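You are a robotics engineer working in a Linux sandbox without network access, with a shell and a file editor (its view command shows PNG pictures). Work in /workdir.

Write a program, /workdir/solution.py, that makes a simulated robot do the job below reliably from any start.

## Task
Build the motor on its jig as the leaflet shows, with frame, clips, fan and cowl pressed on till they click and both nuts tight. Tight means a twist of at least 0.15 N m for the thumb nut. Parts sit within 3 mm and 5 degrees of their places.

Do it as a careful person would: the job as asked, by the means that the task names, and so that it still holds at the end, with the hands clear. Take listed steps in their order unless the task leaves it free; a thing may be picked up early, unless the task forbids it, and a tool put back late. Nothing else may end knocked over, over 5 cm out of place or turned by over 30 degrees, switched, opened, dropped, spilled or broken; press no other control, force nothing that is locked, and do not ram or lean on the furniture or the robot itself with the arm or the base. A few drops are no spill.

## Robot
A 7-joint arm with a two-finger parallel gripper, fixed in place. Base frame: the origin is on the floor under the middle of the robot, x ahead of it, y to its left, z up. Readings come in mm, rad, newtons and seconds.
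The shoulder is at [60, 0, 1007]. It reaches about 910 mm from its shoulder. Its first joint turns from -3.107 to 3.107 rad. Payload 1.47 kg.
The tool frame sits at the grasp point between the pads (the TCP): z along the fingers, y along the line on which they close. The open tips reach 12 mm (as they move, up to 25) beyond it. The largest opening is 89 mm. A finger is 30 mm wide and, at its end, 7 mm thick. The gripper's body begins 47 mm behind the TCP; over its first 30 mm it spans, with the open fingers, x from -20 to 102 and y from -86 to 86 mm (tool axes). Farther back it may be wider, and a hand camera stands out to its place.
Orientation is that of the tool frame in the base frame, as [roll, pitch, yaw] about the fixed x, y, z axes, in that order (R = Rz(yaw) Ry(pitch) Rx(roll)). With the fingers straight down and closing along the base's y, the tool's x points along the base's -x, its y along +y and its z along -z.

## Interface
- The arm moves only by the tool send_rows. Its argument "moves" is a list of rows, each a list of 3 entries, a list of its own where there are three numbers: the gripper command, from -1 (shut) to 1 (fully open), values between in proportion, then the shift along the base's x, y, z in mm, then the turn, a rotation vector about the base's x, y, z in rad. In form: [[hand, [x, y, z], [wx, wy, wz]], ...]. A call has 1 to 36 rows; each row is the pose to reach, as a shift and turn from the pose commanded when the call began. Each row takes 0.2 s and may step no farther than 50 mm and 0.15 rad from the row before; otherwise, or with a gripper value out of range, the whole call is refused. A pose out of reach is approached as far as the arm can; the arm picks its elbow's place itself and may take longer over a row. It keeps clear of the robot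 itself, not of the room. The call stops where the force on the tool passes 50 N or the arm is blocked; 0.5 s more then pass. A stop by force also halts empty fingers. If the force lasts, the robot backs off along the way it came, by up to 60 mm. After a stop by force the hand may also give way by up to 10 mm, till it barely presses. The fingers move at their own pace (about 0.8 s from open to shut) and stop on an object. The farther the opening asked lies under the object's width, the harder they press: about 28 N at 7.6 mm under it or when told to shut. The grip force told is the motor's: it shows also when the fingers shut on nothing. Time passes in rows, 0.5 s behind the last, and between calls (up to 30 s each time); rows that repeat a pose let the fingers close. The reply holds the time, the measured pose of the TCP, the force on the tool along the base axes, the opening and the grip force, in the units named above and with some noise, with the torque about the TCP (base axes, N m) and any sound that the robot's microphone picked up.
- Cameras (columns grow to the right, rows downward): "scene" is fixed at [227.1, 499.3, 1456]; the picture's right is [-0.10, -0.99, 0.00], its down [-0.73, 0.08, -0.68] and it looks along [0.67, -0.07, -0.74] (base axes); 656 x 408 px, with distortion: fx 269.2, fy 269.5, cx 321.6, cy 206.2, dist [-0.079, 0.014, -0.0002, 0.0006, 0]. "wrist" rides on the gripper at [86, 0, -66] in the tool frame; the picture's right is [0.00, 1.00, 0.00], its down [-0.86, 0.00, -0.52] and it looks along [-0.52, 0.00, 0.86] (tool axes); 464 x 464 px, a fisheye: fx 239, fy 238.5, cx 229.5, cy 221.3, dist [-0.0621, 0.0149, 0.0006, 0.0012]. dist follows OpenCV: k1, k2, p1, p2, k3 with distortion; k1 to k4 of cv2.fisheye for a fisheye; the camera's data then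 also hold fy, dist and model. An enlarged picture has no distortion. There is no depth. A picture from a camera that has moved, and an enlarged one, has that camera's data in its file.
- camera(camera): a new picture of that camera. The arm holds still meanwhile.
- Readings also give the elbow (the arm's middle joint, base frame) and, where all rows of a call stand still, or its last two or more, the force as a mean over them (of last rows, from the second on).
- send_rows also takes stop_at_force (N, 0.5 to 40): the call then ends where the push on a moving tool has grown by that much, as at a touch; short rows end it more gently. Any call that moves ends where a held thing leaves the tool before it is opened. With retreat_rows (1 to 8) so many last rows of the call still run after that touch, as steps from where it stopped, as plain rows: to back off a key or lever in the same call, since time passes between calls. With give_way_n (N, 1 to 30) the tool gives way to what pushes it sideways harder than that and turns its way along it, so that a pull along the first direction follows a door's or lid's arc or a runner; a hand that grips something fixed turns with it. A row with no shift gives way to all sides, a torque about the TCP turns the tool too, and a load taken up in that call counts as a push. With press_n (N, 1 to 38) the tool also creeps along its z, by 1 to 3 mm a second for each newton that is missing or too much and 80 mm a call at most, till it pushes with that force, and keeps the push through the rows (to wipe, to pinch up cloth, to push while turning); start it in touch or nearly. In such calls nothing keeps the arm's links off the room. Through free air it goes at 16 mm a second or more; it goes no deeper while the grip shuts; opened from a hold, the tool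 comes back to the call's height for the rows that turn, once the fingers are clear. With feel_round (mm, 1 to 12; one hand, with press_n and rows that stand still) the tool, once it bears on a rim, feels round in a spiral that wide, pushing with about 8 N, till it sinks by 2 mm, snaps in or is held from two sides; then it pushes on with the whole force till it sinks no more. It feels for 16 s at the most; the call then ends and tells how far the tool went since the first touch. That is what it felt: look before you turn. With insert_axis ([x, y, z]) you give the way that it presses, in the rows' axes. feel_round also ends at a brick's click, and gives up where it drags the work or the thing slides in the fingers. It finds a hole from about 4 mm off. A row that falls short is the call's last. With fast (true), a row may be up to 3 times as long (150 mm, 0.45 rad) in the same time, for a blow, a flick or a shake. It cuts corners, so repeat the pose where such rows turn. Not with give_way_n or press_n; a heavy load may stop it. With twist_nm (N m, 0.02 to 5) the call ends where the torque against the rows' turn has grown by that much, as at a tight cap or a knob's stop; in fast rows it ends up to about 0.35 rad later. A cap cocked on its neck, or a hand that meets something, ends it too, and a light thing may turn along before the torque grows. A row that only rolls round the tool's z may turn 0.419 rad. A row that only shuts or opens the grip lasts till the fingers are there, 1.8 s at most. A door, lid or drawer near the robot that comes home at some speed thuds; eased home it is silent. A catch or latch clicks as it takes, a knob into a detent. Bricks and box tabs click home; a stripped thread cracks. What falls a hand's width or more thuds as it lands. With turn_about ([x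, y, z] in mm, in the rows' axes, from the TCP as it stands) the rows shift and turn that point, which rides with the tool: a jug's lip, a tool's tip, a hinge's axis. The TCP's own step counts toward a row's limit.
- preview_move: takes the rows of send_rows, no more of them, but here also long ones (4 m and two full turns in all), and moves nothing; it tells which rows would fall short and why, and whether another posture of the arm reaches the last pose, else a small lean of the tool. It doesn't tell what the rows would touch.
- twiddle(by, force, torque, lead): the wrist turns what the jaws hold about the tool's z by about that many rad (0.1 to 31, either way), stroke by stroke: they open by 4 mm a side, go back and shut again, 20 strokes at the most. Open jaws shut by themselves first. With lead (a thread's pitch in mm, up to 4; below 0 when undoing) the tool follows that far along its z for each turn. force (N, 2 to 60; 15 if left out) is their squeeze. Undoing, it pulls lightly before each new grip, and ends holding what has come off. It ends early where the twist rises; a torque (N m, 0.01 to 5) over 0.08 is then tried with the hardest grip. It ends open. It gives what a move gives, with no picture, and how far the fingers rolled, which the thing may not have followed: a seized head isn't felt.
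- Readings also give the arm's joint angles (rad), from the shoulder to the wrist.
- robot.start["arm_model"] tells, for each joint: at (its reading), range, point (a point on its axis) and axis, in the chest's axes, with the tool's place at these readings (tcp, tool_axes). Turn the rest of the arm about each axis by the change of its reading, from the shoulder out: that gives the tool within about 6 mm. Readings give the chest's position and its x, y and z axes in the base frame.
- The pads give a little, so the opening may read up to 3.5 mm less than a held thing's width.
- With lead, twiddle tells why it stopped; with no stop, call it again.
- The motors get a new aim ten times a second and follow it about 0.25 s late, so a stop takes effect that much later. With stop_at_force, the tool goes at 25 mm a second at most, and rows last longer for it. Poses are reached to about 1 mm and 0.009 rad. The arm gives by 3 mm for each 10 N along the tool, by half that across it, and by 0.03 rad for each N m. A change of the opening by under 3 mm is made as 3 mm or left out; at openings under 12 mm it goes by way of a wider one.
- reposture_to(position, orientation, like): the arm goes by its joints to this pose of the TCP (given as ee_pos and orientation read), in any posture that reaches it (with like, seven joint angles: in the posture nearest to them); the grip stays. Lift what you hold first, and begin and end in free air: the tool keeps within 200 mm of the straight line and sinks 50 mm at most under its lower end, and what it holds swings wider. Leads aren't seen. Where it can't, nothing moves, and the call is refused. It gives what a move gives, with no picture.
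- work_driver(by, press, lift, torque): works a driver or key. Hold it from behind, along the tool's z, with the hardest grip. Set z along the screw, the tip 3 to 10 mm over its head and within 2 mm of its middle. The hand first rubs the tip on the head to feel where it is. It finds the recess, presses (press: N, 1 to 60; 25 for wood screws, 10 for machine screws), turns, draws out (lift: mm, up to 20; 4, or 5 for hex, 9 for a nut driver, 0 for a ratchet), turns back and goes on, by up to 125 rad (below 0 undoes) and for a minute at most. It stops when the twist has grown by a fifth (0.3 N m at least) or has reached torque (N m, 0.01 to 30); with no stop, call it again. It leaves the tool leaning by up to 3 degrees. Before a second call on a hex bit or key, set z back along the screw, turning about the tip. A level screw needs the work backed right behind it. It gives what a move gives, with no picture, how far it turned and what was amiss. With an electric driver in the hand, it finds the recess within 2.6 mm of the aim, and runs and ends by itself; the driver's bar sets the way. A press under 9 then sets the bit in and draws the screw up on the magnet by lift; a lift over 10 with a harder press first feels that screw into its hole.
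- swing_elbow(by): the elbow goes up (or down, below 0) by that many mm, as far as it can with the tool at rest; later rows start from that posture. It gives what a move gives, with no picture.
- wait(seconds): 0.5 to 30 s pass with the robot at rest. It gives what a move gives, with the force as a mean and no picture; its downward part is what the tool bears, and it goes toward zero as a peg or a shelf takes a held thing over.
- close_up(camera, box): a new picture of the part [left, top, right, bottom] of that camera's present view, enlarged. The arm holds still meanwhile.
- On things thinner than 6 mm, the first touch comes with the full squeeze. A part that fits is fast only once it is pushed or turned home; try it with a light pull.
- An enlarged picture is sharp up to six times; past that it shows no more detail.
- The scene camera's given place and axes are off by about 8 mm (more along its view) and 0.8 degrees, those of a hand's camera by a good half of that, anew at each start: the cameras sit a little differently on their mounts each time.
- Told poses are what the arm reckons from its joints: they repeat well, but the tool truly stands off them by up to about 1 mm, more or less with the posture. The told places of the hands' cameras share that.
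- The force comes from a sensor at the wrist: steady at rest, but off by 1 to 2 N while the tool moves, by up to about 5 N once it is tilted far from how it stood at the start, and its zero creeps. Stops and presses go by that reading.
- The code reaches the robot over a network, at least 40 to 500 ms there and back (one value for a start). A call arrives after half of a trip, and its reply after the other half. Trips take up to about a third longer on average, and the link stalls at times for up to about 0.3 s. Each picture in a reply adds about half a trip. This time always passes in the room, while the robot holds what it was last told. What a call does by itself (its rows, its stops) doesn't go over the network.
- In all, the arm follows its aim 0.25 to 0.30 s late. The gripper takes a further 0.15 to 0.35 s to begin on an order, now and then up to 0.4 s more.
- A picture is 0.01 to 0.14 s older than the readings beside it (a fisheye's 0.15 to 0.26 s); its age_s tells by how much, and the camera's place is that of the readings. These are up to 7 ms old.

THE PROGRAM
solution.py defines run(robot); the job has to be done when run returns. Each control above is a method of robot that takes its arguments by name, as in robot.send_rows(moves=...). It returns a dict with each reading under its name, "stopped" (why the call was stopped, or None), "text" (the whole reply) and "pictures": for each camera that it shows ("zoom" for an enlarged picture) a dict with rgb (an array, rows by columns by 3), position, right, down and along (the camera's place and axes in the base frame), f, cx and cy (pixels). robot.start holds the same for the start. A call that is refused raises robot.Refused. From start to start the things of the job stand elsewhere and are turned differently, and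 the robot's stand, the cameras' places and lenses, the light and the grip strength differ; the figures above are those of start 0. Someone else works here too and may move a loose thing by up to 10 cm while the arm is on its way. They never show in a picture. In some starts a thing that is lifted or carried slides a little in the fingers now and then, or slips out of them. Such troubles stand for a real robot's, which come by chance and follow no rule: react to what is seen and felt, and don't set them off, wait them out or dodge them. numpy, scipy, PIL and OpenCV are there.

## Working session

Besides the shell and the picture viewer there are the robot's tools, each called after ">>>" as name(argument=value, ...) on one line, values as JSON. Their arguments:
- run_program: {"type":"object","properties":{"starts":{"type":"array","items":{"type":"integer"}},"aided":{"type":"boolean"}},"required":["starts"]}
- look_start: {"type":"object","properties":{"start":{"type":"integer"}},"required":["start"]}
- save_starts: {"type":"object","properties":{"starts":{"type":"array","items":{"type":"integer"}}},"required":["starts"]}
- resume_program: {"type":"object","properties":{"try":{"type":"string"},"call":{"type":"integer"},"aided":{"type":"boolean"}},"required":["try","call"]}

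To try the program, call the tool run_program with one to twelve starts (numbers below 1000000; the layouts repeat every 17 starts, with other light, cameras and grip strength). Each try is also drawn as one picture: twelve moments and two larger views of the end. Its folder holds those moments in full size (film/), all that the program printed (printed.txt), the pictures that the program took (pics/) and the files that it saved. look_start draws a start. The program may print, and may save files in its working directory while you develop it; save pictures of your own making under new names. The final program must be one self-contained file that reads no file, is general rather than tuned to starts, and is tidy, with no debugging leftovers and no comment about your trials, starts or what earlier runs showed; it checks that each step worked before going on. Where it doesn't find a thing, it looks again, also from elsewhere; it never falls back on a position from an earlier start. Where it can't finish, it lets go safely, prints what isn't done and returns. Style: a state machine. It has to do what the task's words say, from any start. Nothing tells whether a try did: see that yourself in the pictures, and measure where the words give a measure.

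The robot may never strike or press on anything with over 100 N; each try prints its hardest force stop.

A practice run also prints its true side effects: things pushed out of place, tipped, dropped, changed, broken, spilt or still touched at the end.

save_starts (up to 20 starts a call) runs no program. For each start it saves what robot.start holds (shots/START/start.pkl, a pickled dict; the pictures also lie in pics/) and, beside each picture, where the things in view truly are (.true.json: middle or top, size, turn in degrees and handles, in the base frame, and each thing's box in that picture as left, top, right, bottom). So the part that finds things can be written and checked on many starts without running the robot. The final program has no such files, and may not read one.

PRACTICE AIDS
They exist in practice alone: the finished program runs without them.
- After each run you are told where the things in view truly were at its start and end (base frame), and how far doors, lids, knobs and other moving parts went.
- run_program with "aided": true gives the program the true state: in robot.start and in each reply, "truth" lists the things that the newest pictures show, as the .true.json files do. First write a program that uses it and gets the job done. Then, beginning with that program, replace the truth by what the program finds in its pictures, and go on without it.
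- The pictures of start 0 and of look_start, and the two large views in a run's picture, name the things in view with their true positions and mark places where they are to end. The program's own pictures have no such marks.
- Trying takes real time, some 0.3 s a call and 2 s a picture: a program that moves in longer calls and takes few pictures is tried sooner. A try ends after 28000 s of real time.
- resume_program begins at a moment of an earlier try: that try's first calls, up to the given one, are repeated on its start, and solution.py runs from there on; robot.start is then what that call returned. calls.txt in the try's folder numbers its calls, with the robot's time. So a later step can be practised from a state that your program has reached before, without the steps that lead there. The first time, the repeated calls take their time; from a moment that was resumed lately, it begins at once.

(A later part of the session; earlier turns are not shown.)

View /workdir/pics/m.png

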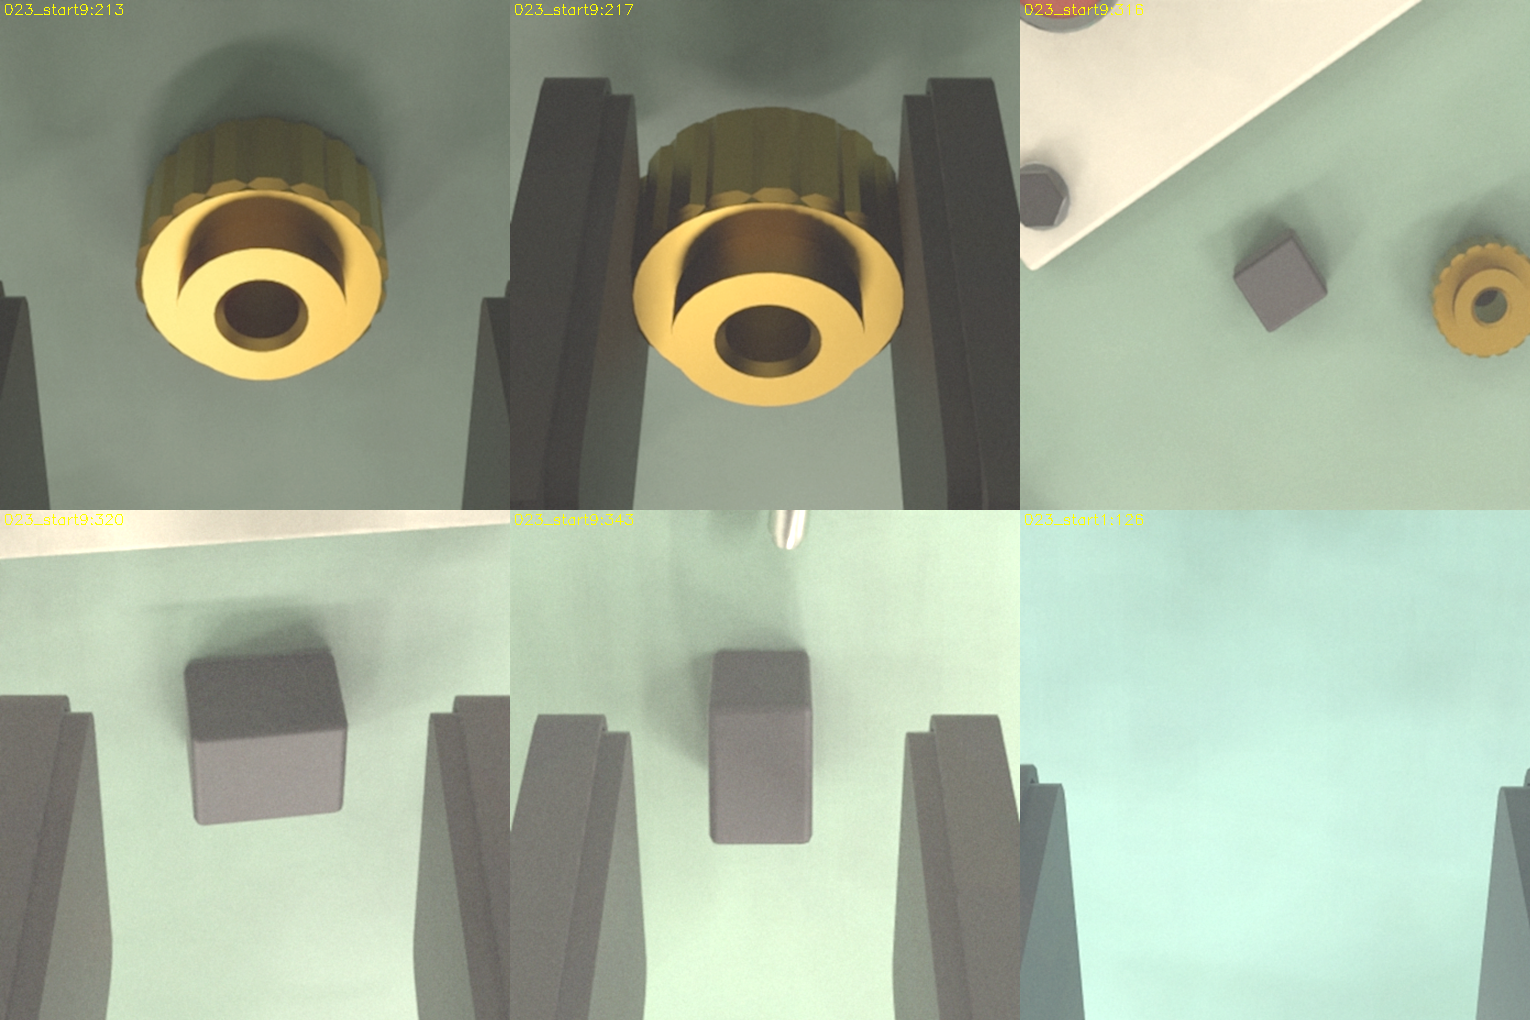

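```bash
cd /workdir && wc -l src/*.py dev/t_dev.py && cat src/a_geom.py src/b_shapes.py
```

```text
   90 src/a_geom.py
  350 src/b_shapes.py
  378 src/c_vision.py
  181 src/d_hand.py
  133 src/e_steps.py
  543 src/f_job.py
  154 dev/t_dev.py
 1829 total
"""Builds the leaflet's small motor on its jig.

The hand camera is calibrated on the jig, the bench is searched for the parts, and a state machine
takes each part through find, pick, carry, fit and check. Parts are located by fitting their edges
to close-ups. Lengths are in mm and angles in rad; poses are 4 x 4 matrices in the base frame.
"""
from dataclasses import dataclass, replace
from functools import cached_property
from itertools import product

import cv2
import numpy as np
from scipy.ndimage import maximum_filter1d
from scipy.optimize import least_squares
from scipy.spatial import cKDTree
from scipy.spatial.transform import Rotation

PI = np.pi
DEG = PI / 180


class Trouble(Exception):
    """Something did not go as it should; the message says what."""


# ------------------------------------------------------------------------------------------ poses

def pose(position=(0, 0, 0), yaw=0.0, lean=(0, 0, 0)):
    """The pose at a position, turned by the rotation vector lean and then by yaw about the vertical."""
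    out = np.eye(4)
    out[:3, :3] = (Rotation.from_rotvec([0, 0, yaw]) * Rotation.from_rotvec(lean)).as_matrix()
    out[:3, 3] = position
    return out


def shift(x=0.0, y=0.0, z=0.0):
    return pose((x, y, z))


def inverse(frame):
    return np.linalg.inv(frame)


def carry(frame, points):
    """Points of a frame, in the frame that it is given in."""
    return np.asarray(points, float) @ frame[:3, :3].T + frame[:3, 3]


def turn_of(matrix):
    return Rotation.from_matrix(matrix[:3, :3]).as_rotvec()


def yaw_of(frame):
    return np.arctan2(frame[1, 0], frame[0, 0])


def tilt_of(frame):
    return np.arccos(np.clip(frame[2, 2], -1, 1))


def wrap(angle, period=2 * PI):
    return (angle + period / 2) % period - period / 2


def heading(angle):
    return np.array([np.cos(angle), np.sin(angle), 0.0])


def gap(first, second):
    """The level distance between two poses."""
    return np.linalg.norm(first[:2, 3] - second[:2, 3])


def upright(frame):
    return pose(frame[:3, 3], yaw_of(frame))


def leaning(x=0.0, y=0.0, z=0.0):
    """A turn by so many degrees about the z axis, then about the y axis and then about the x axis."""
    return pose(lean=Rotation.from_euler("zyx", (z, y, x), degrees=True).as_rotvec())


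FINGERS_DOWN = np.diag([1.0, -1.0, -1.0, 1.0])


def tool_pose(position, yaw, tilt=0.0):
    """The tool with its camera's side towards yaw; with tilt the fingers point that way as well."""
    return pose(position, yaw, (0, -tilt, 0)) @ FINGERS_DOWN


# ----------------------------------------------------------------------------------------- shapes
# An outline is a function that gives the signed distance from it, below zero inside.

def disc(radius, x0=0.0, y0=0.0):
    return lambda x, y: np.hypot(x - x0, y - y0) - radius


def box(length, width, x0=0.0, y0=0.0):
    return lambda x, y: np.maximum(abs(x - x0) - length / 2, abs(y - y0) - width / 2)


def wedge(half_angle):
    """A sector about the y axis."""
    return lambda x, y: abs(x) * np.cos(half_angle) - y * np.sin(half_angle)


def mirrored(outline):
    return lambda x, y: outline(abs(x), abs(y))


def joined(*outlines):
    return lambda x, y: np.min([outline(x, y) for outline in outlines], axis=0)


def common(*outlines):
    return lambda x, y: np.max([outline(x, y) for outline in outlines], axis=0)


def without(outline, *holes):
    return lambda x, y: np.maximum(outline(x, y), -joined(*holes)(x, y))


def ring(outer, inner):
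    return without(disc(outer), disc(inner))


STUD = 43.0                     # from the motor's axis to each stud
FLANK = np.arcsin(18 / STUD)    # slant of a flange's flat sides


def flange(x, y):
    """The lozenge of the end shields and the brush plate."""
    x, y = abs(x), abs(y)
    along = x * np.cos(FLANK) - y * np.sin(FLANK)
    flat = x * np.sin(FLANK) + y * np.cos(FLANK) - 29
    end = np.where(along > STUD * np.cos(FLANK), np.hypot(x - STUD, y) - 11, flat)
    return np.where(along < 0, np.hypot(x, y) - 29, end)


def normals(outline, points, step=0.01):
    x, y = points.T
    slope = np.c_[outline(x + step, y) - outline(x - step, y), outline(x, y + step) - outline(x, y - step)]
    return slope / np.maximum(np.linalg.norm(slope, axis=1, keepdims=True), 1e-9)


class Prism:
    """An outline drawn out from foot to top. From above, its top rim, its sides and its base may show as clean edges."""

    def __init__(self, outline, foot, top, rim=True, sides=False, base=False):
        self.outline, self.foot, self.top, self.shows_sides = outline, foot, top, sides
        self.levels = [top] * rim + [foot] * base

    @cached_property
    def loops(self):
        """Points along the outline, with their normals."""
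        grid = np.arange(-80, 80, 0.2)
        inside = (self.outline(*np.meshgrid(grid, grid)) < 0).astype(np.uint8)
        loops = []
        for contour in cv2.findContours(inside, cv2.RETR_LIST, cv2.CHAIN_APPROX_NONE)[0]:
            points = grid[contour[:, 0]]
            for _ in range(2):
                points = points - normals(self.outline, points) * self.outline(*points.T)[:, None]
            loops.append((points, normals(self.outline, points)))
        return loops

    def rim(self, levels):
        """Points and directions along its level edges, away from corners."""
        edges = [np.zeros((0, 6))]
        for height in levels:
            for points, normal in self.loops:
                smooth = (np.roll(normal, 5, 0) * np.roll(normal, -5, 0)).sum(1) > 0.6
                keep = np.flatnonzero(smooth)[::int(np.clip(len(points) / 60, 3, 12))]
                level = np.zeros(len(keep))
                edges.append(np.c_[points[keep], level + height, -normal[keep, 1], normal[keep, 0], level])
        return np.vstack(edges)

    def silhouette(self, eye):
        """Points and directions along the upright edges that bound it as seen from eye."""
        edges = [np.zeros((0, 6))]
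        heights = np.arange(self.foot + 1.2, self.top - 1, 1.5)
        for points, normal in self.loops:
            facing = (normal * (points - eye[:2])).sum(1) < 0
            for index in np.flatnonzero(facing != np.roll(facing, 1)):
                edges.append(np.array([[*points[index], z, 0, 0, 1] for z in heights]).reshape(-1, 6))
        return np.vstack(edges)

    def skin(self, spacing):
        """Points all over its sides and its ends."""
        around = np.vstack([points[::round(spacing / 0.25)] for points, _ in self.loops])
        x, y = (axis.ravel() for axis in np.meshgrid(*[np.arange(-80, 80, spacing)] * 2))
        heights = np.linspace(self.foot, self.top, int((self.top - self.foot) / spacing) + 2)
        return np.vstack([np.c_[x, y, 0 * x + z][self.outline(x, y) < 0] for z in (self.foot, self.top)]
                         + [np.c_[around, np.full(len(around), z)] for z in heights])


class Shape:
    """A thing's prisms. The one with index face is its most telling top face, and paint is that face's colour.

    It looks the same after a turn by period (0 for a round thing), and upside down as well if it is reversible.
    Fallen over, it lies in one of the rests, which are given as for leaning().
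    """

    def __init__(self, name, prisms, paint=None, period=0.0, face=0, reversible=False, rests=()):
        self.name, self.prisms, self.paint, self.period = name, prisms, paint, period
        self.face = prisms[face]
        self.height = max(prism.top for prism in prisms)
        self.flips = [pose()] + [shift(z=self.height) @ leaning(y=180)] * reversible
        self.rests = [pose()] + [leaning(*rest) for rest in rests]

    @cached_property
    def rims(self):
        return np.vstack([prism.rim(prism.levels) for prism in self.prisms])

    @cached_property
    def all_rims(self):
        return np.vstack([prism.rim([prism.foot, prism.top][prism.top - prism.foot < 1.5:]) for prism in self.prisms])

    @cached_property
    def cloud(self):
        return np.vstack([prism.skin(3.0) for prism in self.prisms])

    @cached_property
    def skin(self):
        return np.vstack([prism.skin(1.0) for prism in self.prisms])

    @cached_property
    def radius(self):
        return np.linalg.norm(self.cloud[:, :2], axis=1).max()

    @cached_property
    def centre(self):
        """About its centre of mass."""
        return self.skin.mean(0)

    @cached_property
    def size(self):
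        """How far it reaches from its centre."""
        return np.linalg.norm(self.cloud - self.centre, axis=1).max()

    @cached_property
    def middle(self):
        spots = self.spots(-np.inf, 0)
        return (spots.min(0) + spots.max(0)) / 2

    def holds(self, points, margin=0.0):
        """Which of the points (in its own frame) lie inside it, grown by the margin."""
        inside = np.zeros(points.shape[:-1], bool)
        for prism in self.prisms:
            level = (points[..., 2] > prism.foot - margin) & (points[..., 2] < prism.top + margin)
            inside[level] |= prism.outline(points[level][:, 0], points[level][:, 1]) < margin
        return inside

    def hides(self, points, eye):
        """Which of the points it hides from the eye, all in its own frame."""
        rays = eye - points
        start = 0.8 / np.linalg.norm(rays, axis=1)
        leave = (np.linalg.norm(points[:, :2], axis=1) + self.radius) / (np.linalg.norm(rays[:, :2], axis=1) + 1e-9)
        hidden = np.zeros(len(points), bool)
        for prism in self.prisms:
            ends = (np.array([[prism.foot + 0.15], [prism.top - 0.15]]) - points[:, 2]) / (rays[:, 2] + 1e-9)
            low, high = np.maximum(ends.min(0), start), np.minimum(ends.max(0), np.minimum(leave, 1.0))
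            open_to = np.flatnonzero((high > low) & ~hidden)
            shares = low[open_to] + np.linspace(0, 1, 20)[:, None] ** 2 * (high - low)[open_to]
            x, y = (points[open_to, :2] + shares[..., None] * rays[open_to, :2]).transpose(2, 0, 1)
            hidden[open_to] = (prism.outline(x, y) < -0.15).any(0)
        return hidden

    def edges(self, eye, complete):
        """Its clean edges as seen from above, or all its edges."""
        sides = [prism.silhouette(eye) for prism in self.prisms if complete or prism.shows_sides]
        return np.vstack([self.all_rims if complete else self.rims] + sides)

    def spots(self, low, high):
        """Points on the plane of its face whose distance from the face's outline lies between low and high."""
        grid = np.linspace(-1, 1, 48) * (self.radius + max(high, 0))
        x, y = (axis.ravel() for axis in np.meshgrid(grid, grid))
        distance = self.face.outline(x, y)
        keep = (distance > low) & (distance < high)
        return np.c_[x[keep], y[keep], np.full(keep.sum(), self.face.top)]


@dataclass
class Paint:
    """A colour: the logarithms of red and of blue over green, and the range of brightness beside the bench's."""
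    red: float
    blue: float
    spread: float
    darkest: float = 0.0
    lightest: float = 9.0


METAL = Paint(0.0, -0.01, 0.08, darkest=0.85)
PLASTIC = Paint(0.0, -0.01, 0.09)
BLACK = Paint(0.02, 0.01, 0.09, lightest=0.85)
BLUE = Paint(-0.31, 0.34, 0.17)
ORANGE = Paint(0.54, -0.52, 0.17)
COPPER = Paint(0.38, -0.28, 0.2)
BRASS = Paint(0.23, -0.7, 0.18)
BROWN = Paint(0.33, -0.17, 0.11)
RED = Paint(0.55, -0.07, 0.2)

STUD_HOLES = mirrored(disc(3.5, STUD))
LUGS = joined(disc(29), mirrored(disc(10, STUD)), box(2 * STUD, 16))

JIG = Shape("jig", [
    Prism(box(155.4, 103.6), -34, -25.05),
    Prism(joined(ring(25.9, 9), mirrored(disc(7.8, STUD))), -25.05, -1.05),
    Prism(mirrored(disc(3, 33.7, 21.2)), -25, 10, rim=False)], BLACK, PI)
DRIVE_SHIELD = Shape("drive end shield", [
    Prism(without(flange, disc(6.5)), 0, 7.5, rim=False),
    Prism(without(flange, disc(13.2)), 7.5, 9.8, rim=False),
    Prism(flange, 9.7, 9.8),
    Prism(ring(24.1, 14.15), 9.8, 13.9),
    Prism(mirrored(disc(3, STUD)), 9.8, 24, rim=False)], METAL, PI, face=2, rests=[(180, 0)])
FAN_SHIELD = Shape("fan end shield", [
    Prism(without(flange, disc(6.5), STUD_HOLES), 0, 11.9),
    Prism(ring(25.7, 23.6), 11.9, 15.7)], METAL, PI, rests=[(180, 0)])
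BEARING = Shape("bearing", [
    Prism(ring(10.7, 7.41), 7.9, 8),
    Prism(ring(13, 5.2), 0, 7.9, rim=False, sides=True)], RED, reversible=True, rests=[(90, 0)])
FRAME = Shape("frame", [
    Prism(without(LUGS, disc(24.95)), 52, 59.6),
    Prism(ring(29, 25), 0, 52, rim=False, sides=True),
    Prism(mirrored(without(disc(10, STUD), disc(3.35, STUD))), 0, 7.8),
    Prism(mirrored(disc(3, STUD)), 59.6, 110, rim=False, sides=True)], BLUE, PI,
    rests=[(90, 0, roll) for roll in range(-24, 25, 12)])
MAGNET = Shape("magnet", [
    Prism(common(ring(24.05, 18.65), wedge(53.8 * DEG)), 0, 54, base=True),
    Prism(common(ring(24.45, 18.3), wedge(55.5 * DEG)), 1, 53, rim=False, sides=True)], BLACK, 2 * PI,
    reversible=True, rests=[(90, 0), (-90, 0)])
ARMATURE = Shape("armature", [
    Prism(disc(17.3), 47.5, 81.2, sides=True, base=True),
    Prism(disc(15), 81.2, 81.3),
    Prism(disc(13), 81.3, 88, rim=False),
    Prism(disc(10), 88, 109.4, sides=True),
    Prism(disc(7), 109.4, 115.5),
    Prism(disc(5), 115.5, 129.1, sides=True),
    Prism(disc(4), 129.1, 144.7, sides=True),
    Prism(disc(2.8), 144.7, 146),
    Prism(disc(5), 0, 47.5, rim=False)], COPPER, face=1, rests=[(76, 0), (90, 0), (101, 0)])
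BRUSH_PLATE = Shape("brush plate", [
    Prism(without(flange, disc(11.9), STUD_HOLES), 0, 6),
    Prism(mirrored(without(box(14, 14.6, 0, 20.3), box(10.8, 16, 0, 18))), 6, 11, rim=False)], BROWN, PI,
    rests=[(180, 0)])
BRUSH = Shape("brush", [Prism(box(9.9, 14), 0, 13.7, sides=True, base=True)], BLACK, PI,
              reversible=True, rests=[(0, 90)])
CLIP = Shape("clip", [
    Prism(box(19.2, 13.1), 14.6, 16.9),
    Prism(mirrored(box(2.1, 13.1, 8.5)), 0, 14.6, rim=False, sides=True)], ORANGE, PI,
    rests=[(90, 0), (0, 90), (180, 0)])
SLEEVE = Shape("sleeve", [Prism(ring(7.47, 4.24), 0, 20)], METAL, reversible=True, rests=[(90, 0)])
NUT = Shape("thumb nut", [
    Prism(ring(10.75, 3.33), 14, 15),
    Prism(ring(11.4, 3.33), 0, 14, rim=False)], BRASS, reversible=True, rests=[(90, 0)])
FAN = Shape("fan", [
    Prism(ring(22.46, 20.89), 0, 13.9),
    Prism(ring(8, 4.13), 0, 14.9),
    Prism(ring(22.4, 4.2), 0, 13.4, rim=False)], PLASTIC, face=2, rests=[(90, 0), (180, 0)])
COWL = Shape("cowl", [
    Prism(ring(28.8, 26.14), 0, 24),
    Prism(disc(28.7), 22, 23.9, rim=False)], BLACK, face=1, rests=[(90, 0), (180, 0)])

PEG = Shape("peg", [Prism(disc(10), 0, 27), Prism(disc(36), 0, 8)])
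STAND = Shape("stand", [Prism(disc(17), 0, 45), Prism(disc(40), 0, 8)])
STORED = {BEARING: 18.0, BRUSH_PLATE: 18.0, ARMATURE: 8.0}      # how high their pegs and stand hold these over the bench


def tip_reach(width):
    """How far the finger tips stand beyond the TCP at an opening; the fingers swing on 55 mm links."""
    return np.sqrt(55 ** 2 - (width / 2 - 9) ** 2) - 29.8


def hand_blocks(width):
    """One side of the hand as blocks in the tool's frame, a little oversize: their least and greatest x, y and z."""
    tip, inner = tip_reach(width), width / 2
    return np.array([
        [(-15.5, inner - 0.8, tip - 12), (15.5, inner + 8.2, tip + 0.5)],
        [(-16, inner - 0.8, tip - 30), (16, inner + 14.2, tip - 12)],
        [(-18, inner - 1, tip - 48), (18, inner + 30, tip - 30)],
        [(-21, inner - 1, -47), (21, inner + 45, tip - 48)],
        [(-22, -86, -150), (22, 86, -45)],
        [(0, -35, -150), (104, 35, -45)],
        [(-42, -55, -300), (60, 55, -77)]])


def fingers(width):
    """The fingers and the palm as a shape in the tool's frame."""
    shape = Shape("fingers", [Prism(mirrored(box(*(high - low)[:2], *(high + low)[:2] / 2)), low[2], high[2])
                              for low, high in hand_blocks(width)[:5]])
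    shape.radius = 90.0
    return shape


def clearance(tool, width, points):
    """How near the hand comes to the points on its way along its fingers to a pose."""
    local = carry(inverse(tool), points)
    local[:, 1] = abs(local[:, 1])
    return min(np.c_[low[:2] - local[:, :2], local - high].max(1).min(initial=np.inf) for low, high in hand_blocks(width))


def underside(tool, width):
    """The height of the hand's lowest corner."""
    up = tool[2, :3].copy()
    up[1] = -abs(up[1])
    return tool[2, 3] + (hand_blocks(width) * up).min(1).sum(1).min()


@dataclass(eq=False)
class Thing:
    """A shape somewhere, and how well the pictures bear that out (0 to 1). A stray may lie any way up."""
    shape: Shape
    pose: np.ndarray
    score: float = 1.0
    stray: bool = False

    @property
    def middle(self):
        """The middle of its face, or a stray's centre."""
        return carry(self.pose, self.shape.centre if self.stray else self.shape.middle)

    @property
    def cloud(self):
        return carry(self.pose, self.shape.cloud)

    @property
    def bottom(self):
        return self.cloud[:, 2].min()

    @property
    def bounds(self):
        """Points that a picture of it should take in."""
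        rims = self.shape.rims[:, :3]
        return self.cloud if self.stray else carry(self.pose, np.vstack([rims, rims * [1, 1, 0]]))

    def holds(self, points, margin=0.0):
        return self.shape.holds(carry(inverse(self.pose), points), margin)

    def moved(self, frame, score=1.0):
        return replace(self, pose=frame, score=score)
```

```bash
cd /workdir && cat src/c_vision.py
```

```text
# ----------------------------------------------------------------------------------------- vision

class View:
    """A picture of the hand camera, with the camera's pose corrected by the calibration."""

    def __init__(self, picture, tool, width):
        self.picture, self.tool, self.width = picture, tool, width
        self.image = cv2.GaussianBlur(picture["rgb"].astype(np.float32), (0, 0), 0.7)
        axes = np.array([picture["right"], picture["down"], picture["along"]]).T
        self.told = pose(picture["position"], lean=turn_of(axes))
        self.camera, self.edge_maps = self.told, {}

    def correct(self, mount, bias):
        self.camera = shift(*-bias) @ self.told @ mount
        return self

    @property
    def eye(self):
        return self.camera[:3, 3]

    def project(self, points):
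        return lens(self.picture, (points - self.eye) @ self.camera[:3, :3])

    def inside(self, pixels, border=3):
        size = np.array(self.image.shape[1::-1])
        return ((pixels > border) & (pixels < size - 1 - border)).all(-1)

    def sample(self, pixels):
        """The colours at a table of pixels."""
        grid = pixels.astype(np.float32)
        return cv2.remap(self.image, grid[..., 0], grid[..., 1], cv2.INTER_CUBIC, borderMode=cv2.BORDER_REPLICATE)

    def visible(self, points, screens):
        """Which points are in the picture and hidden neither by the fingers nor by the things in screens."""
        free = self.inside(self.project(points))
        for screen in [Thing(fingers(self.width), self.tool), *screens]:
            to_screen = inverse(screen.pose)
            free[free] = ~screen.shape.hides(carry(to_screen, points[free]), carry(to_screen, self.eye))
        return free

    def edges_of(self, thing, screens=()):
        """The thing's edge points, in its own frame, that should show."""
        edges = thing.shape.edges(carry(inverse(thing.pose), self.eye), thing.stray)
        return edges[self.visible(carry(thing.pose, edges[:, :3]), [thing, *screens])]

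    def edge_map(self, blur):
        blur = round(blur, 1)
        if blur not in self.edge_maps:
            self.edge_maps[blur] = edge_directions(self.image, blur, np.ones(self.image.shape[:2], bool))
        return self.edge_maps[blur]

    def scale(self, point):
        """Pixels per mm at a point."""
        return self.picture["f"] / ((point - self.eye) @ self.camera[:3, 2])

    def trace(self, frame, edges, reach):
        """Looks across each edge point for the picture's edge: its pixel, the direction across, and if one is there."""
        points = carry(frame, edges[:, :3])
        pixels = self.project(points)
        along = self.project(points + 0.1 * edges[:, 3:] @ frame[:3, :3].T) - pixels
        along /= np.maximum(np.linalg.norm(along, axis=1, keepdims=True), 1e-9)
        across = np.c_[along[:, 1], -along[:, 0]]
        steps = np.arange(-reach - 1, reach + 1.01, 0.5)
        line = pixels[:, None] + steps[:, None] * across[:, None]
        profile = np.mean([self.sample(line + side * along[:, None]) for side in (-2, -1, 0, 1, 2)], axis=0)
        slope = np.linalg.norm(profile[:, 2:] - profile[:, :-2], axis=2)
        before, here, after, steps = slope[:, :-2], slope[:, 1:-1], slope[:, 2:], steps[2:-2]
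        merit = ((here >= before) & (here >= after)) * np.sqrt(here) * np.exp(-0.5 * (steps / (0.8 * reach)) ** 2)
        pick = np.arange(len(edges)), merit.argmax(1)
        bend = np.minimum(before[pick] - 2 * here[pick] + after[pick], -1e-6)
        offset = steps[pick[1]] + np.clip(0.25 * (before[pick] - after[pick]) / bend, -0.5, 0.5)
        return pixels + offset[:, None] * across, across, (merit[pick] > 0) & (here[pick] > 2.5)

    def misfit(self, frame, edges, trace):
        """How many pixels each traced edge lies from where the frame puts it."""
        pixels, across, found = trace
        return ((self.project(carry(frame, edges[:, :3])) - pixels) * across).sum(1)[found]

    def colour(self, points, screens=()):
        """The median colour at those of the points that show, or None."""
        points = points[self.visible(points, screens)] if len(points) else points
        return np.median(self.sample(self.project(points)[None])[0], axis=0) if len(points) > 3 else None


def lens(picture, points):
    """The pixels of points given in the camera's own axes."""
    flat, depth = points[..., :2], points[..., 2:]
    if picture.get("model") == "fisheye":
        radius = np.maximum(np.linalg.norm(flat, axis=-1, keepdims=True), 1e-9)
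        angle = np.arctan2(radius, depth)
        flat = flat / radius * angle * np.polyval([*picture["dist"][::-1], 1], angle ** 2)
    else:
        flat = flat / np.maximum(depth, 1e-3)
    return flat * [picture["f"], picture.get("fy", picture["f"])] + [picture["cx"], picture["cy"]]


def edge_directions(image, blur, known):
    """The cosine and sine of twice the direction across the picture's edges, fading to zero where there is none."""
    logs = np.log(cv2.GaussianBlur(image, (0, 0), blur) + 25) * np.float32(max(blur, 1.0) / 32)
    dx, dy = cv2.Scharr(logs, -1, 1, 0), cv2.Scharr(logs, -1, 0, 1)
    xx, yy, xy = (dx * dx).sum(2), (dy * dy).sum(2), (dx * dy).sum(2)
    floor = 0.02 ** 2 + 4 * np.median((xx + yy)[known]) if known.any() else 1.0
    weight = (known / (xx + yy + floor)).astype(np.float32)
    return (xx - yy) * weight, 2 * xy * weight


def tint_of(colours):
    """The logarithms of red and of blue over green."""
    logs = np.log(np.maximum(colours, 0) + 2)
    return logs[..., ::2] - logs[..., 1:2]


def closeness(tints, tint, spread):
    return np.exp(-(((tints - tint) ** 2).sum(-1) / (1.3 * spread) ** 2) ** 2).astype(np.float32)


@dataclass
class Palette:
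    """The tints that the camera gives to the jig's neutral grey and to the bench."""
    grey: np.ndarray
    bench: np.ndarray


class Plan:
    """A picture redrawn on a square of a plane (the frame's x and y), as maps of edge directions and colours."""

    def __init__(self, view, frame, half, cell, palette=None):
        self.view, self.frame, self.cell, self.palette = view, frame, cell, palette
        self.count = int(half / cell)
        grid = np.arange(-self.count, self.count + 1) * cell
        x, y = np.meshgrid(grid, grid)
        pixels = view.project(carry(frame, np.stack([x, y, 0 * x], -1)))
        fineness = view.scale(frame[:3, 3]) * cell
        image = cv2.GaussianBlur(view.image, (0, 0), max(0.5 * fineness, 0.3))
        image = cv2.remap(image, *pixels.astype(np.float32).transpose(2, 0, 1), cv2.INTER_LINEAR,
                          borderMode=cv2.BORDER_REPLICATE)
        self.known = view.inside(pixels)
        self.directions = edge_directions(image, 0.7, self.known)
        if palette:
            image = cv2.GaussianBlur(image, (0, 0), 0.7)
            self.tints, light = tint_of(image), image.mean(2)
            self.shade = np.log(light + 5)
            self.bench = closeness(self.tints, palette.bench, 0.08) * self.known
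            around = [cv2.GaussianBlur(layer, (0, 0), 15 / cell) for layer in (light * self.bench, self.bench)]
            self.light = light * (around[1] + 1e-6) / (around[0] + 1e-6 * light + 1e-9)

    def painted(self, paint):
        """Where the plan has that colour, 0 to 1."""
        fit_light = np.clip(np.minimum(self.light - paint.darkest, paint.lightest - self.light) * 5 + 1, 0, 1)
        return closeness(self.tints - self.palette.grey, [paint.red, paint.blue], paint.spread) * fit_light * self.known

    def covered(self, things):
        """Where the plan shows any of the things."""
        eye = carry(inverse(self.frame), self.view.eye)
        mask = np.zeros(self.known.shape, np.uint8)
        for thing in things:
            points = carry(inverse(self.frame), thing.cloud)
            spots = eye[:2] + (points[:, :2] - eye[:2]) * eye[2] / (eye[2] - points[:, 2:])
            cells = np.round(spots / self.cell).astype(int) + self.count
            column, row = cells[((cells >= 0) & (cells < len(mask))).all(1)].T
            mask[row, column] = 1
        return cv2.dilate(mask, np.ones([2 * round(3 / self.cell) + 1] * 2, np.uint8)) > 0

    def newcomers(self, earlier, gone, known, shape):
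        """Points on the plane where the shape may have come to lie since an earlier plan from the same place.

        The things in gone were in that one, and those in known are in this one.
        """
        both = self.known & earlier.known
        shade = self.shade - earlier.shade
        change = np.maximum(np.linalg.norm(self.tints - earlier.tints, axis=2) / 0.1,
                            abs(shade - np.median(shade[both])) / 0.4)
        new = ((change > 1) | earlier.covered(gone)) & (self.bench < 0.5) & both & ~self.covered(known)
        new = cv2.morphologyEx(new.astype(np.float32), cv2.MORPH_OPEN, np.ones((2, 2)))
        heat = cv2.GaussianBlur(new * (0.4 + self.painted(shape.paint)), (0, 0), 0.4 * shape.size / self.cell)
        rows, columns = np.indices(heat.shape)
        spots = []
        while heat.max() > 0.1 and len(spots) < 3:
            row, column = np.unravel_index(heat.argmax(), heat.shape)
            spots.append(carry(self.frame, ((column - self.count) * self.cell, (row - self.count) * self.cell, 0)))
            heat[np.hypot(rows - row, columns - column) * self.cell < 1.2 * shape.size] = 0
        return spots

    def search(self, shape, level, yaws, count=1, within=np.inf, on_bench=False):
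        """The places where the shape matches best, with its foot at that level over the plane.

        Its rims have to show as edges. With a palette, its face must also have its colour, and the ground
        beside it must not (or must be bare bench).
        """
        eye = carry(inverse(self.frame), self.view.eye)
        grow = eye[2] / (eye[2] - level - shape.face.top)
        rims = shape.rims[abs(shape.rims[:, 2] - shape.face.top) < 2.5]
        size = int((shape.radius + 6) * grow / self.cell) + 2
        x, y = np.meshgrid(*[np.arange(-size, size + 1) * self.cell / grow] * 2)
        if self.palette:
            paint = self.painted(shape.paint)
            ground = self.bench if on_bench else 1 - paint

        def mean_over(layer, kernel):
            return cv2.filter2D(layer.astype(np.float32), -1, kernel.astype(np.float32), borderType=cv2.BORDER_CONSTANT)

        best, best_yaw = np.full(self.known.shape, -1.0), np.zeros(self.known.shape)
        for yaw in yaws:
            turn = pose(yaw=yaw)[:2, :2]
            column, row = (np.round(rims[:, :2] @ turn.T * grow / self.cell).astype(int) + size).T
            double = 2 * (np.arctan2(rims[:, 4], rims[:, 3]) + yaw + PI / 2)
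            match = 0
            for direction, weight in zip(self.directions, (np.cos(double), np.sin(double))):
                kernel = np.zeros(x.shape)
                np.add.at(kernel, (row, column), weight / len(rims))
                match = match + mean_over(direction, kernel)
            if self.palette:
                distance = shape.face.outline(*(np.stack([x, y], -1) @ turn).transpose(2, 0, 1))
                face, beside = distance < -0.5, (distance > 2.5) & (distance < 6)
                colour = mean_over(paint, face / face.sum()) * mean_over(ground, beside / beside.sum())
                match = np.sqrt(np.maximum(match, 0) * np.maximum(colour, 0))
            best_yaw[match > best] = yaw
            best = np.maximum(best, match)
        rows, columns = np.indices(best.shape)
        best[np.hypot(rows - self.count, columns - self.count) * self.cell > within] = -1
        things = []
        for _ in range(count):
            row, column = np.unravel_index(best.argmax(), best.shape)
            spot = eye[:2] + ((np.array([column, row]) - self.count) * self.cell - eye[:2]) / grow
            things.append(Thing(shape, self.frame @ pose((*spot, level), best_yaw[row, column]), best[row, column]))
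            best[np.hypot(rows - row, columns - column) * self.cell < max(8.0, 0.4 * shape.radius)] = -1
        return things


def yaws_of(shape, cell, span=None):
    """Turns to try for a shape on a map with such cells: all, or those within span of zero."""
    if not shape.period:
        return [0.0]
    span = shape.period / 2 if span is None else min(span, shape.period / 2)
    count = int(np.ceil(span * shape.radius / (2.0 * cell)))
    return np.linspace(-span, span, 2 * count + 1)


def pivot_of(thing):
    return shift(*thing.middle)


def seek(view, thing, spans, screens=(), pivot=None, step=0.8):
    """The thing moved to where its edges match the view best, by at most spans along and about the pivot's axes."""
    pivot = pivot_of(thing) if pivot is None else pivot
    edges = view.edges_of(thing, screens)
    if len(edges) < 8:
        return thing.moved(thing.pose, 0.0)
    edges = edges[::len(edges) // 150 + 1]
    local = inverse(pivot) @ thing.pose
    points, along = carry(local, edges[:, :3]), edges[:, 3:] @ local[:3, :3].T
    scale = view.scale(pivot[:3, 3])
    step = max(step, 1 / scale)
    cosines, sines = view.edge_map(max(0.7, 0.55 * step * scale))
    levers = [1, 1, 1] + [np.linalg.norm(np.delete(points, axis, 1), axis=1).mean() for axis in range(3)]
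    grids = [np.linspace(-span, span, 2 * int(np.ceil(span * lever / step)) + 1) for span, lever in zip(spans, levers)]
    shifts = np.array(list(product(*grids[:3])))
    best = -1.0, thing.pose
    for lean in product(*grids[3:]):
        turned = pivot @ pose(lean=lean)
        places = carry(turned, points)
        run = view.project(places + 0.1 * along @ turned[:3, :3].T) - view.project(places)
        double = 2 * np.arctan2(run[:, 1], run[:, 0]) + PI
        pixels = view.project(places + (shifts @ pivot[:3, :3].T)[:, None])
        column, row = np.clip(pixels + 0.5, 0, np.array(cosines.shape[::-1]) - 1).astype(int).transpose(2, 0, 1)
        match = (cosines[row, column] * np.cos(double) + sines[row, column] * np.sin(double)).mean(1)
        match *= 1 - 0.1 * np.linalg.norm(np.c_[shifts, np.tile(lean, (len(shifts), 1))] / np.add(spans, 1e-9), axis=1)
        if match.max() > best[0]:
            best = match.max(), pivot @ pose(shifts[match.argmax()], lean=lean) @ local
    return thing.moved(best[1], float(best[0]))


def fit(views, thing, slack, screens=(), pivot=None, reach=1.2):
    """The thing moved onto its edges in the views. slack is the doubt about its pose along and about the pivot's axes.

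    The score is the share of its edges that the pictures show in their places.
    """
    pivot = pivot_of(thing) if pivot is None else pivot
    local, slack = inverse(pivot) @ thing.pose, np.array(slack, float)

    def moved(change):
        return pivot @ pose(change[:3] * slack[:3], lean=change[3:] * slack[3:]) @ local

    change = np.zeros(6)
    scale = views[0].scale(pivot[:3, 3])
    widest, blur = max(3.0, reach * scale), max(0.25, 0.08 * scale)
    for pixels in np.geomspace(widest, max(2.0, 0.4 * scale), 4):
        now = thing.moved(moved(change))
        edges = [view.edges_of(now, screens) for view in views]
        if min(map(len, edges)) < 8:
            return now.moved(now.pose, 0.0)
        traces = [view.trace(now.pose, points, pixels) for view, points in zip(views, edges)]

        def errors(guess):
            frame = moved(guess)
            misfits = np.concatenate([v.misfit(frame, e, t) for v, e, t in zip(views, edges, traces)])
            softened = np.sign(misfits) * np.sqrt(np.log1p((misfits / (pixels / 4)) ** 2)) * pixels / 4
            return np.r_[softened / blur * np.sqrt(15 / max(len(misfits), 15)), guess]

        change = least_squares(errors, change, method="lm", max_nfev=70, x_scale=1.0, ftol=1e-4).x
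    result = moved(change)
    support = []
    for view, points in zip(views, edges):
        tolerance = max(0.8, 0.2 * scale)
        near = abs(view.misfit(result, points, view.trace(result, points, max(3.0, 2 * tolerance))))
        support.append((near < tolerance).sum() / len(points))
    return thing.moved(result, float(np.mean(support)))


def locate(view, thing, doubt, screens=(), turn=6 * DEG):
    """A thing at a known height and lean as the view shows it, within doubt of where it is thought to be."""
    turns = thing.stray or thing.shape.period > 0
    near = seek(view, thing, (doubt, doubt, 0, 0, 0, turn * turns), screens)
    lean = 0.02 if thing.stray else 0.003
    return fit([view], near, (5, 5, 0.3, lean, lean, 0.2 * turns + 1e-5), screens)


def identify(views, shape, spot, screens):
    """The shape as it lies on or a little over a spot, any way up, according to two views."""
    step, doubt = max(shape.size / 16, 0.9), 6 + 0.3 * shape.size
    guesses = []
    for index, rest in enumerate(shape.rests):
        period = shape.period if abs(rest[2, 2]) > 0.99 else PI * (1 + (len(shape.flips) == 1 or shape.period > PI))
        for yaw in np.arange(0, period or 1e-9, 7.5 * DEG):
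            thing = Thing(shape, pose(yaw=yaw) @ rest, stray=True)
            thing.pose = shift(*spot[:2] - thing.middle[:2], spot[2] + 3 - thing.bottom) @ thing.pose
            guesses.append((index, seek(views[0], thing, (doubt, doubt, 0, 0, 0, 0), step=step)))
    guesses.sort(key=lambda guess: -guess[1].score)
    fits = []
    for rank, (index, guess) in enumerate(guesses):
        if rank < 5 or sum(other == index for other, _ in guesses[:rank]) < 2:
            sight = views[0].eye - guess.middle
            pivot = pose(guess.middle, lean=np.cross((0, 0, 1), sight) / np.linalg.norm(sight))
            near = seek(views[1], guess, (0, 0, 14, 20 * DEG, 20 * DEG, 0), pivot=pivot, step=step)
            for start in (near, guess):
                fits.append(fit(views, start, (4, 4, 4, 0.2, 0.2, 0.2), screens, reach=2.5 * step))
    best = max(fits, key=lambda thing: thing.score)
    return fit(views, best, (2, 2, 2, 0.1, 0.1, 0.1), screens)


def candidates(view, centre, half, palette, shapes):
    """Places where the view may show each of the shapes, within half of a point on the bench."""
    plans = {cell: Plan(view, pose(centre), half, cell, palette) for cell in (1.0, 2.0)}
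    finds = []
    for shape in shapes:
        cell = 2.0 if shape.radius > 24 and shape.period else 1.0
        level = STORED.get(shape, 0.0)
        things = plans[cell].search(shape, level, yaws_of(shape, 1.3 * cell), count=4, on_bench=shape not in STORED)
        finds += [(thing, view) for thing in things if thing.score > 0.25]
    return finds


def sort_out(finds, wanted, known):
    """The best of the finds: no more of a shape than wanted lists, and none in the place of another thing."""
    def clashes(thing, view, others):
        near = [other for other in others if gap(other.pose, thing.pose) < 160]
        return any(other.holds(thing.cloud, -0.5).mean() > 0.02 or not view.visible(thing.middle[None], [other])[0]
                   or np.linalg.norm((other.middle - thing.middle)[:2]) < 10 for other in near)

    chosen = []
    queue = [(thing.score, False, thing, view) for thing, view in finds]
    while queue:
        queue.sort(key=lambda entry: entry[0])
        merit, fitted, thing, view = queue.pop()
        if merit < 0.35:
            break
        if sum(t.shape is thing.shape for t in chosen) >= wanted.count(thing.shape):
            continue
        if clashes(thing, view, known + chosen):
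            continue
        if fitted:
            chosen.append(thing.moved(upright(thing.pose), merit))
        else:
            thing = locate(view, thing, 1 + 0.08 * thing.shape.height, turn=4 * DEG)
            queue.append((merit * np.sqrt(thing.score), True, thing, view))
    return chosen
```

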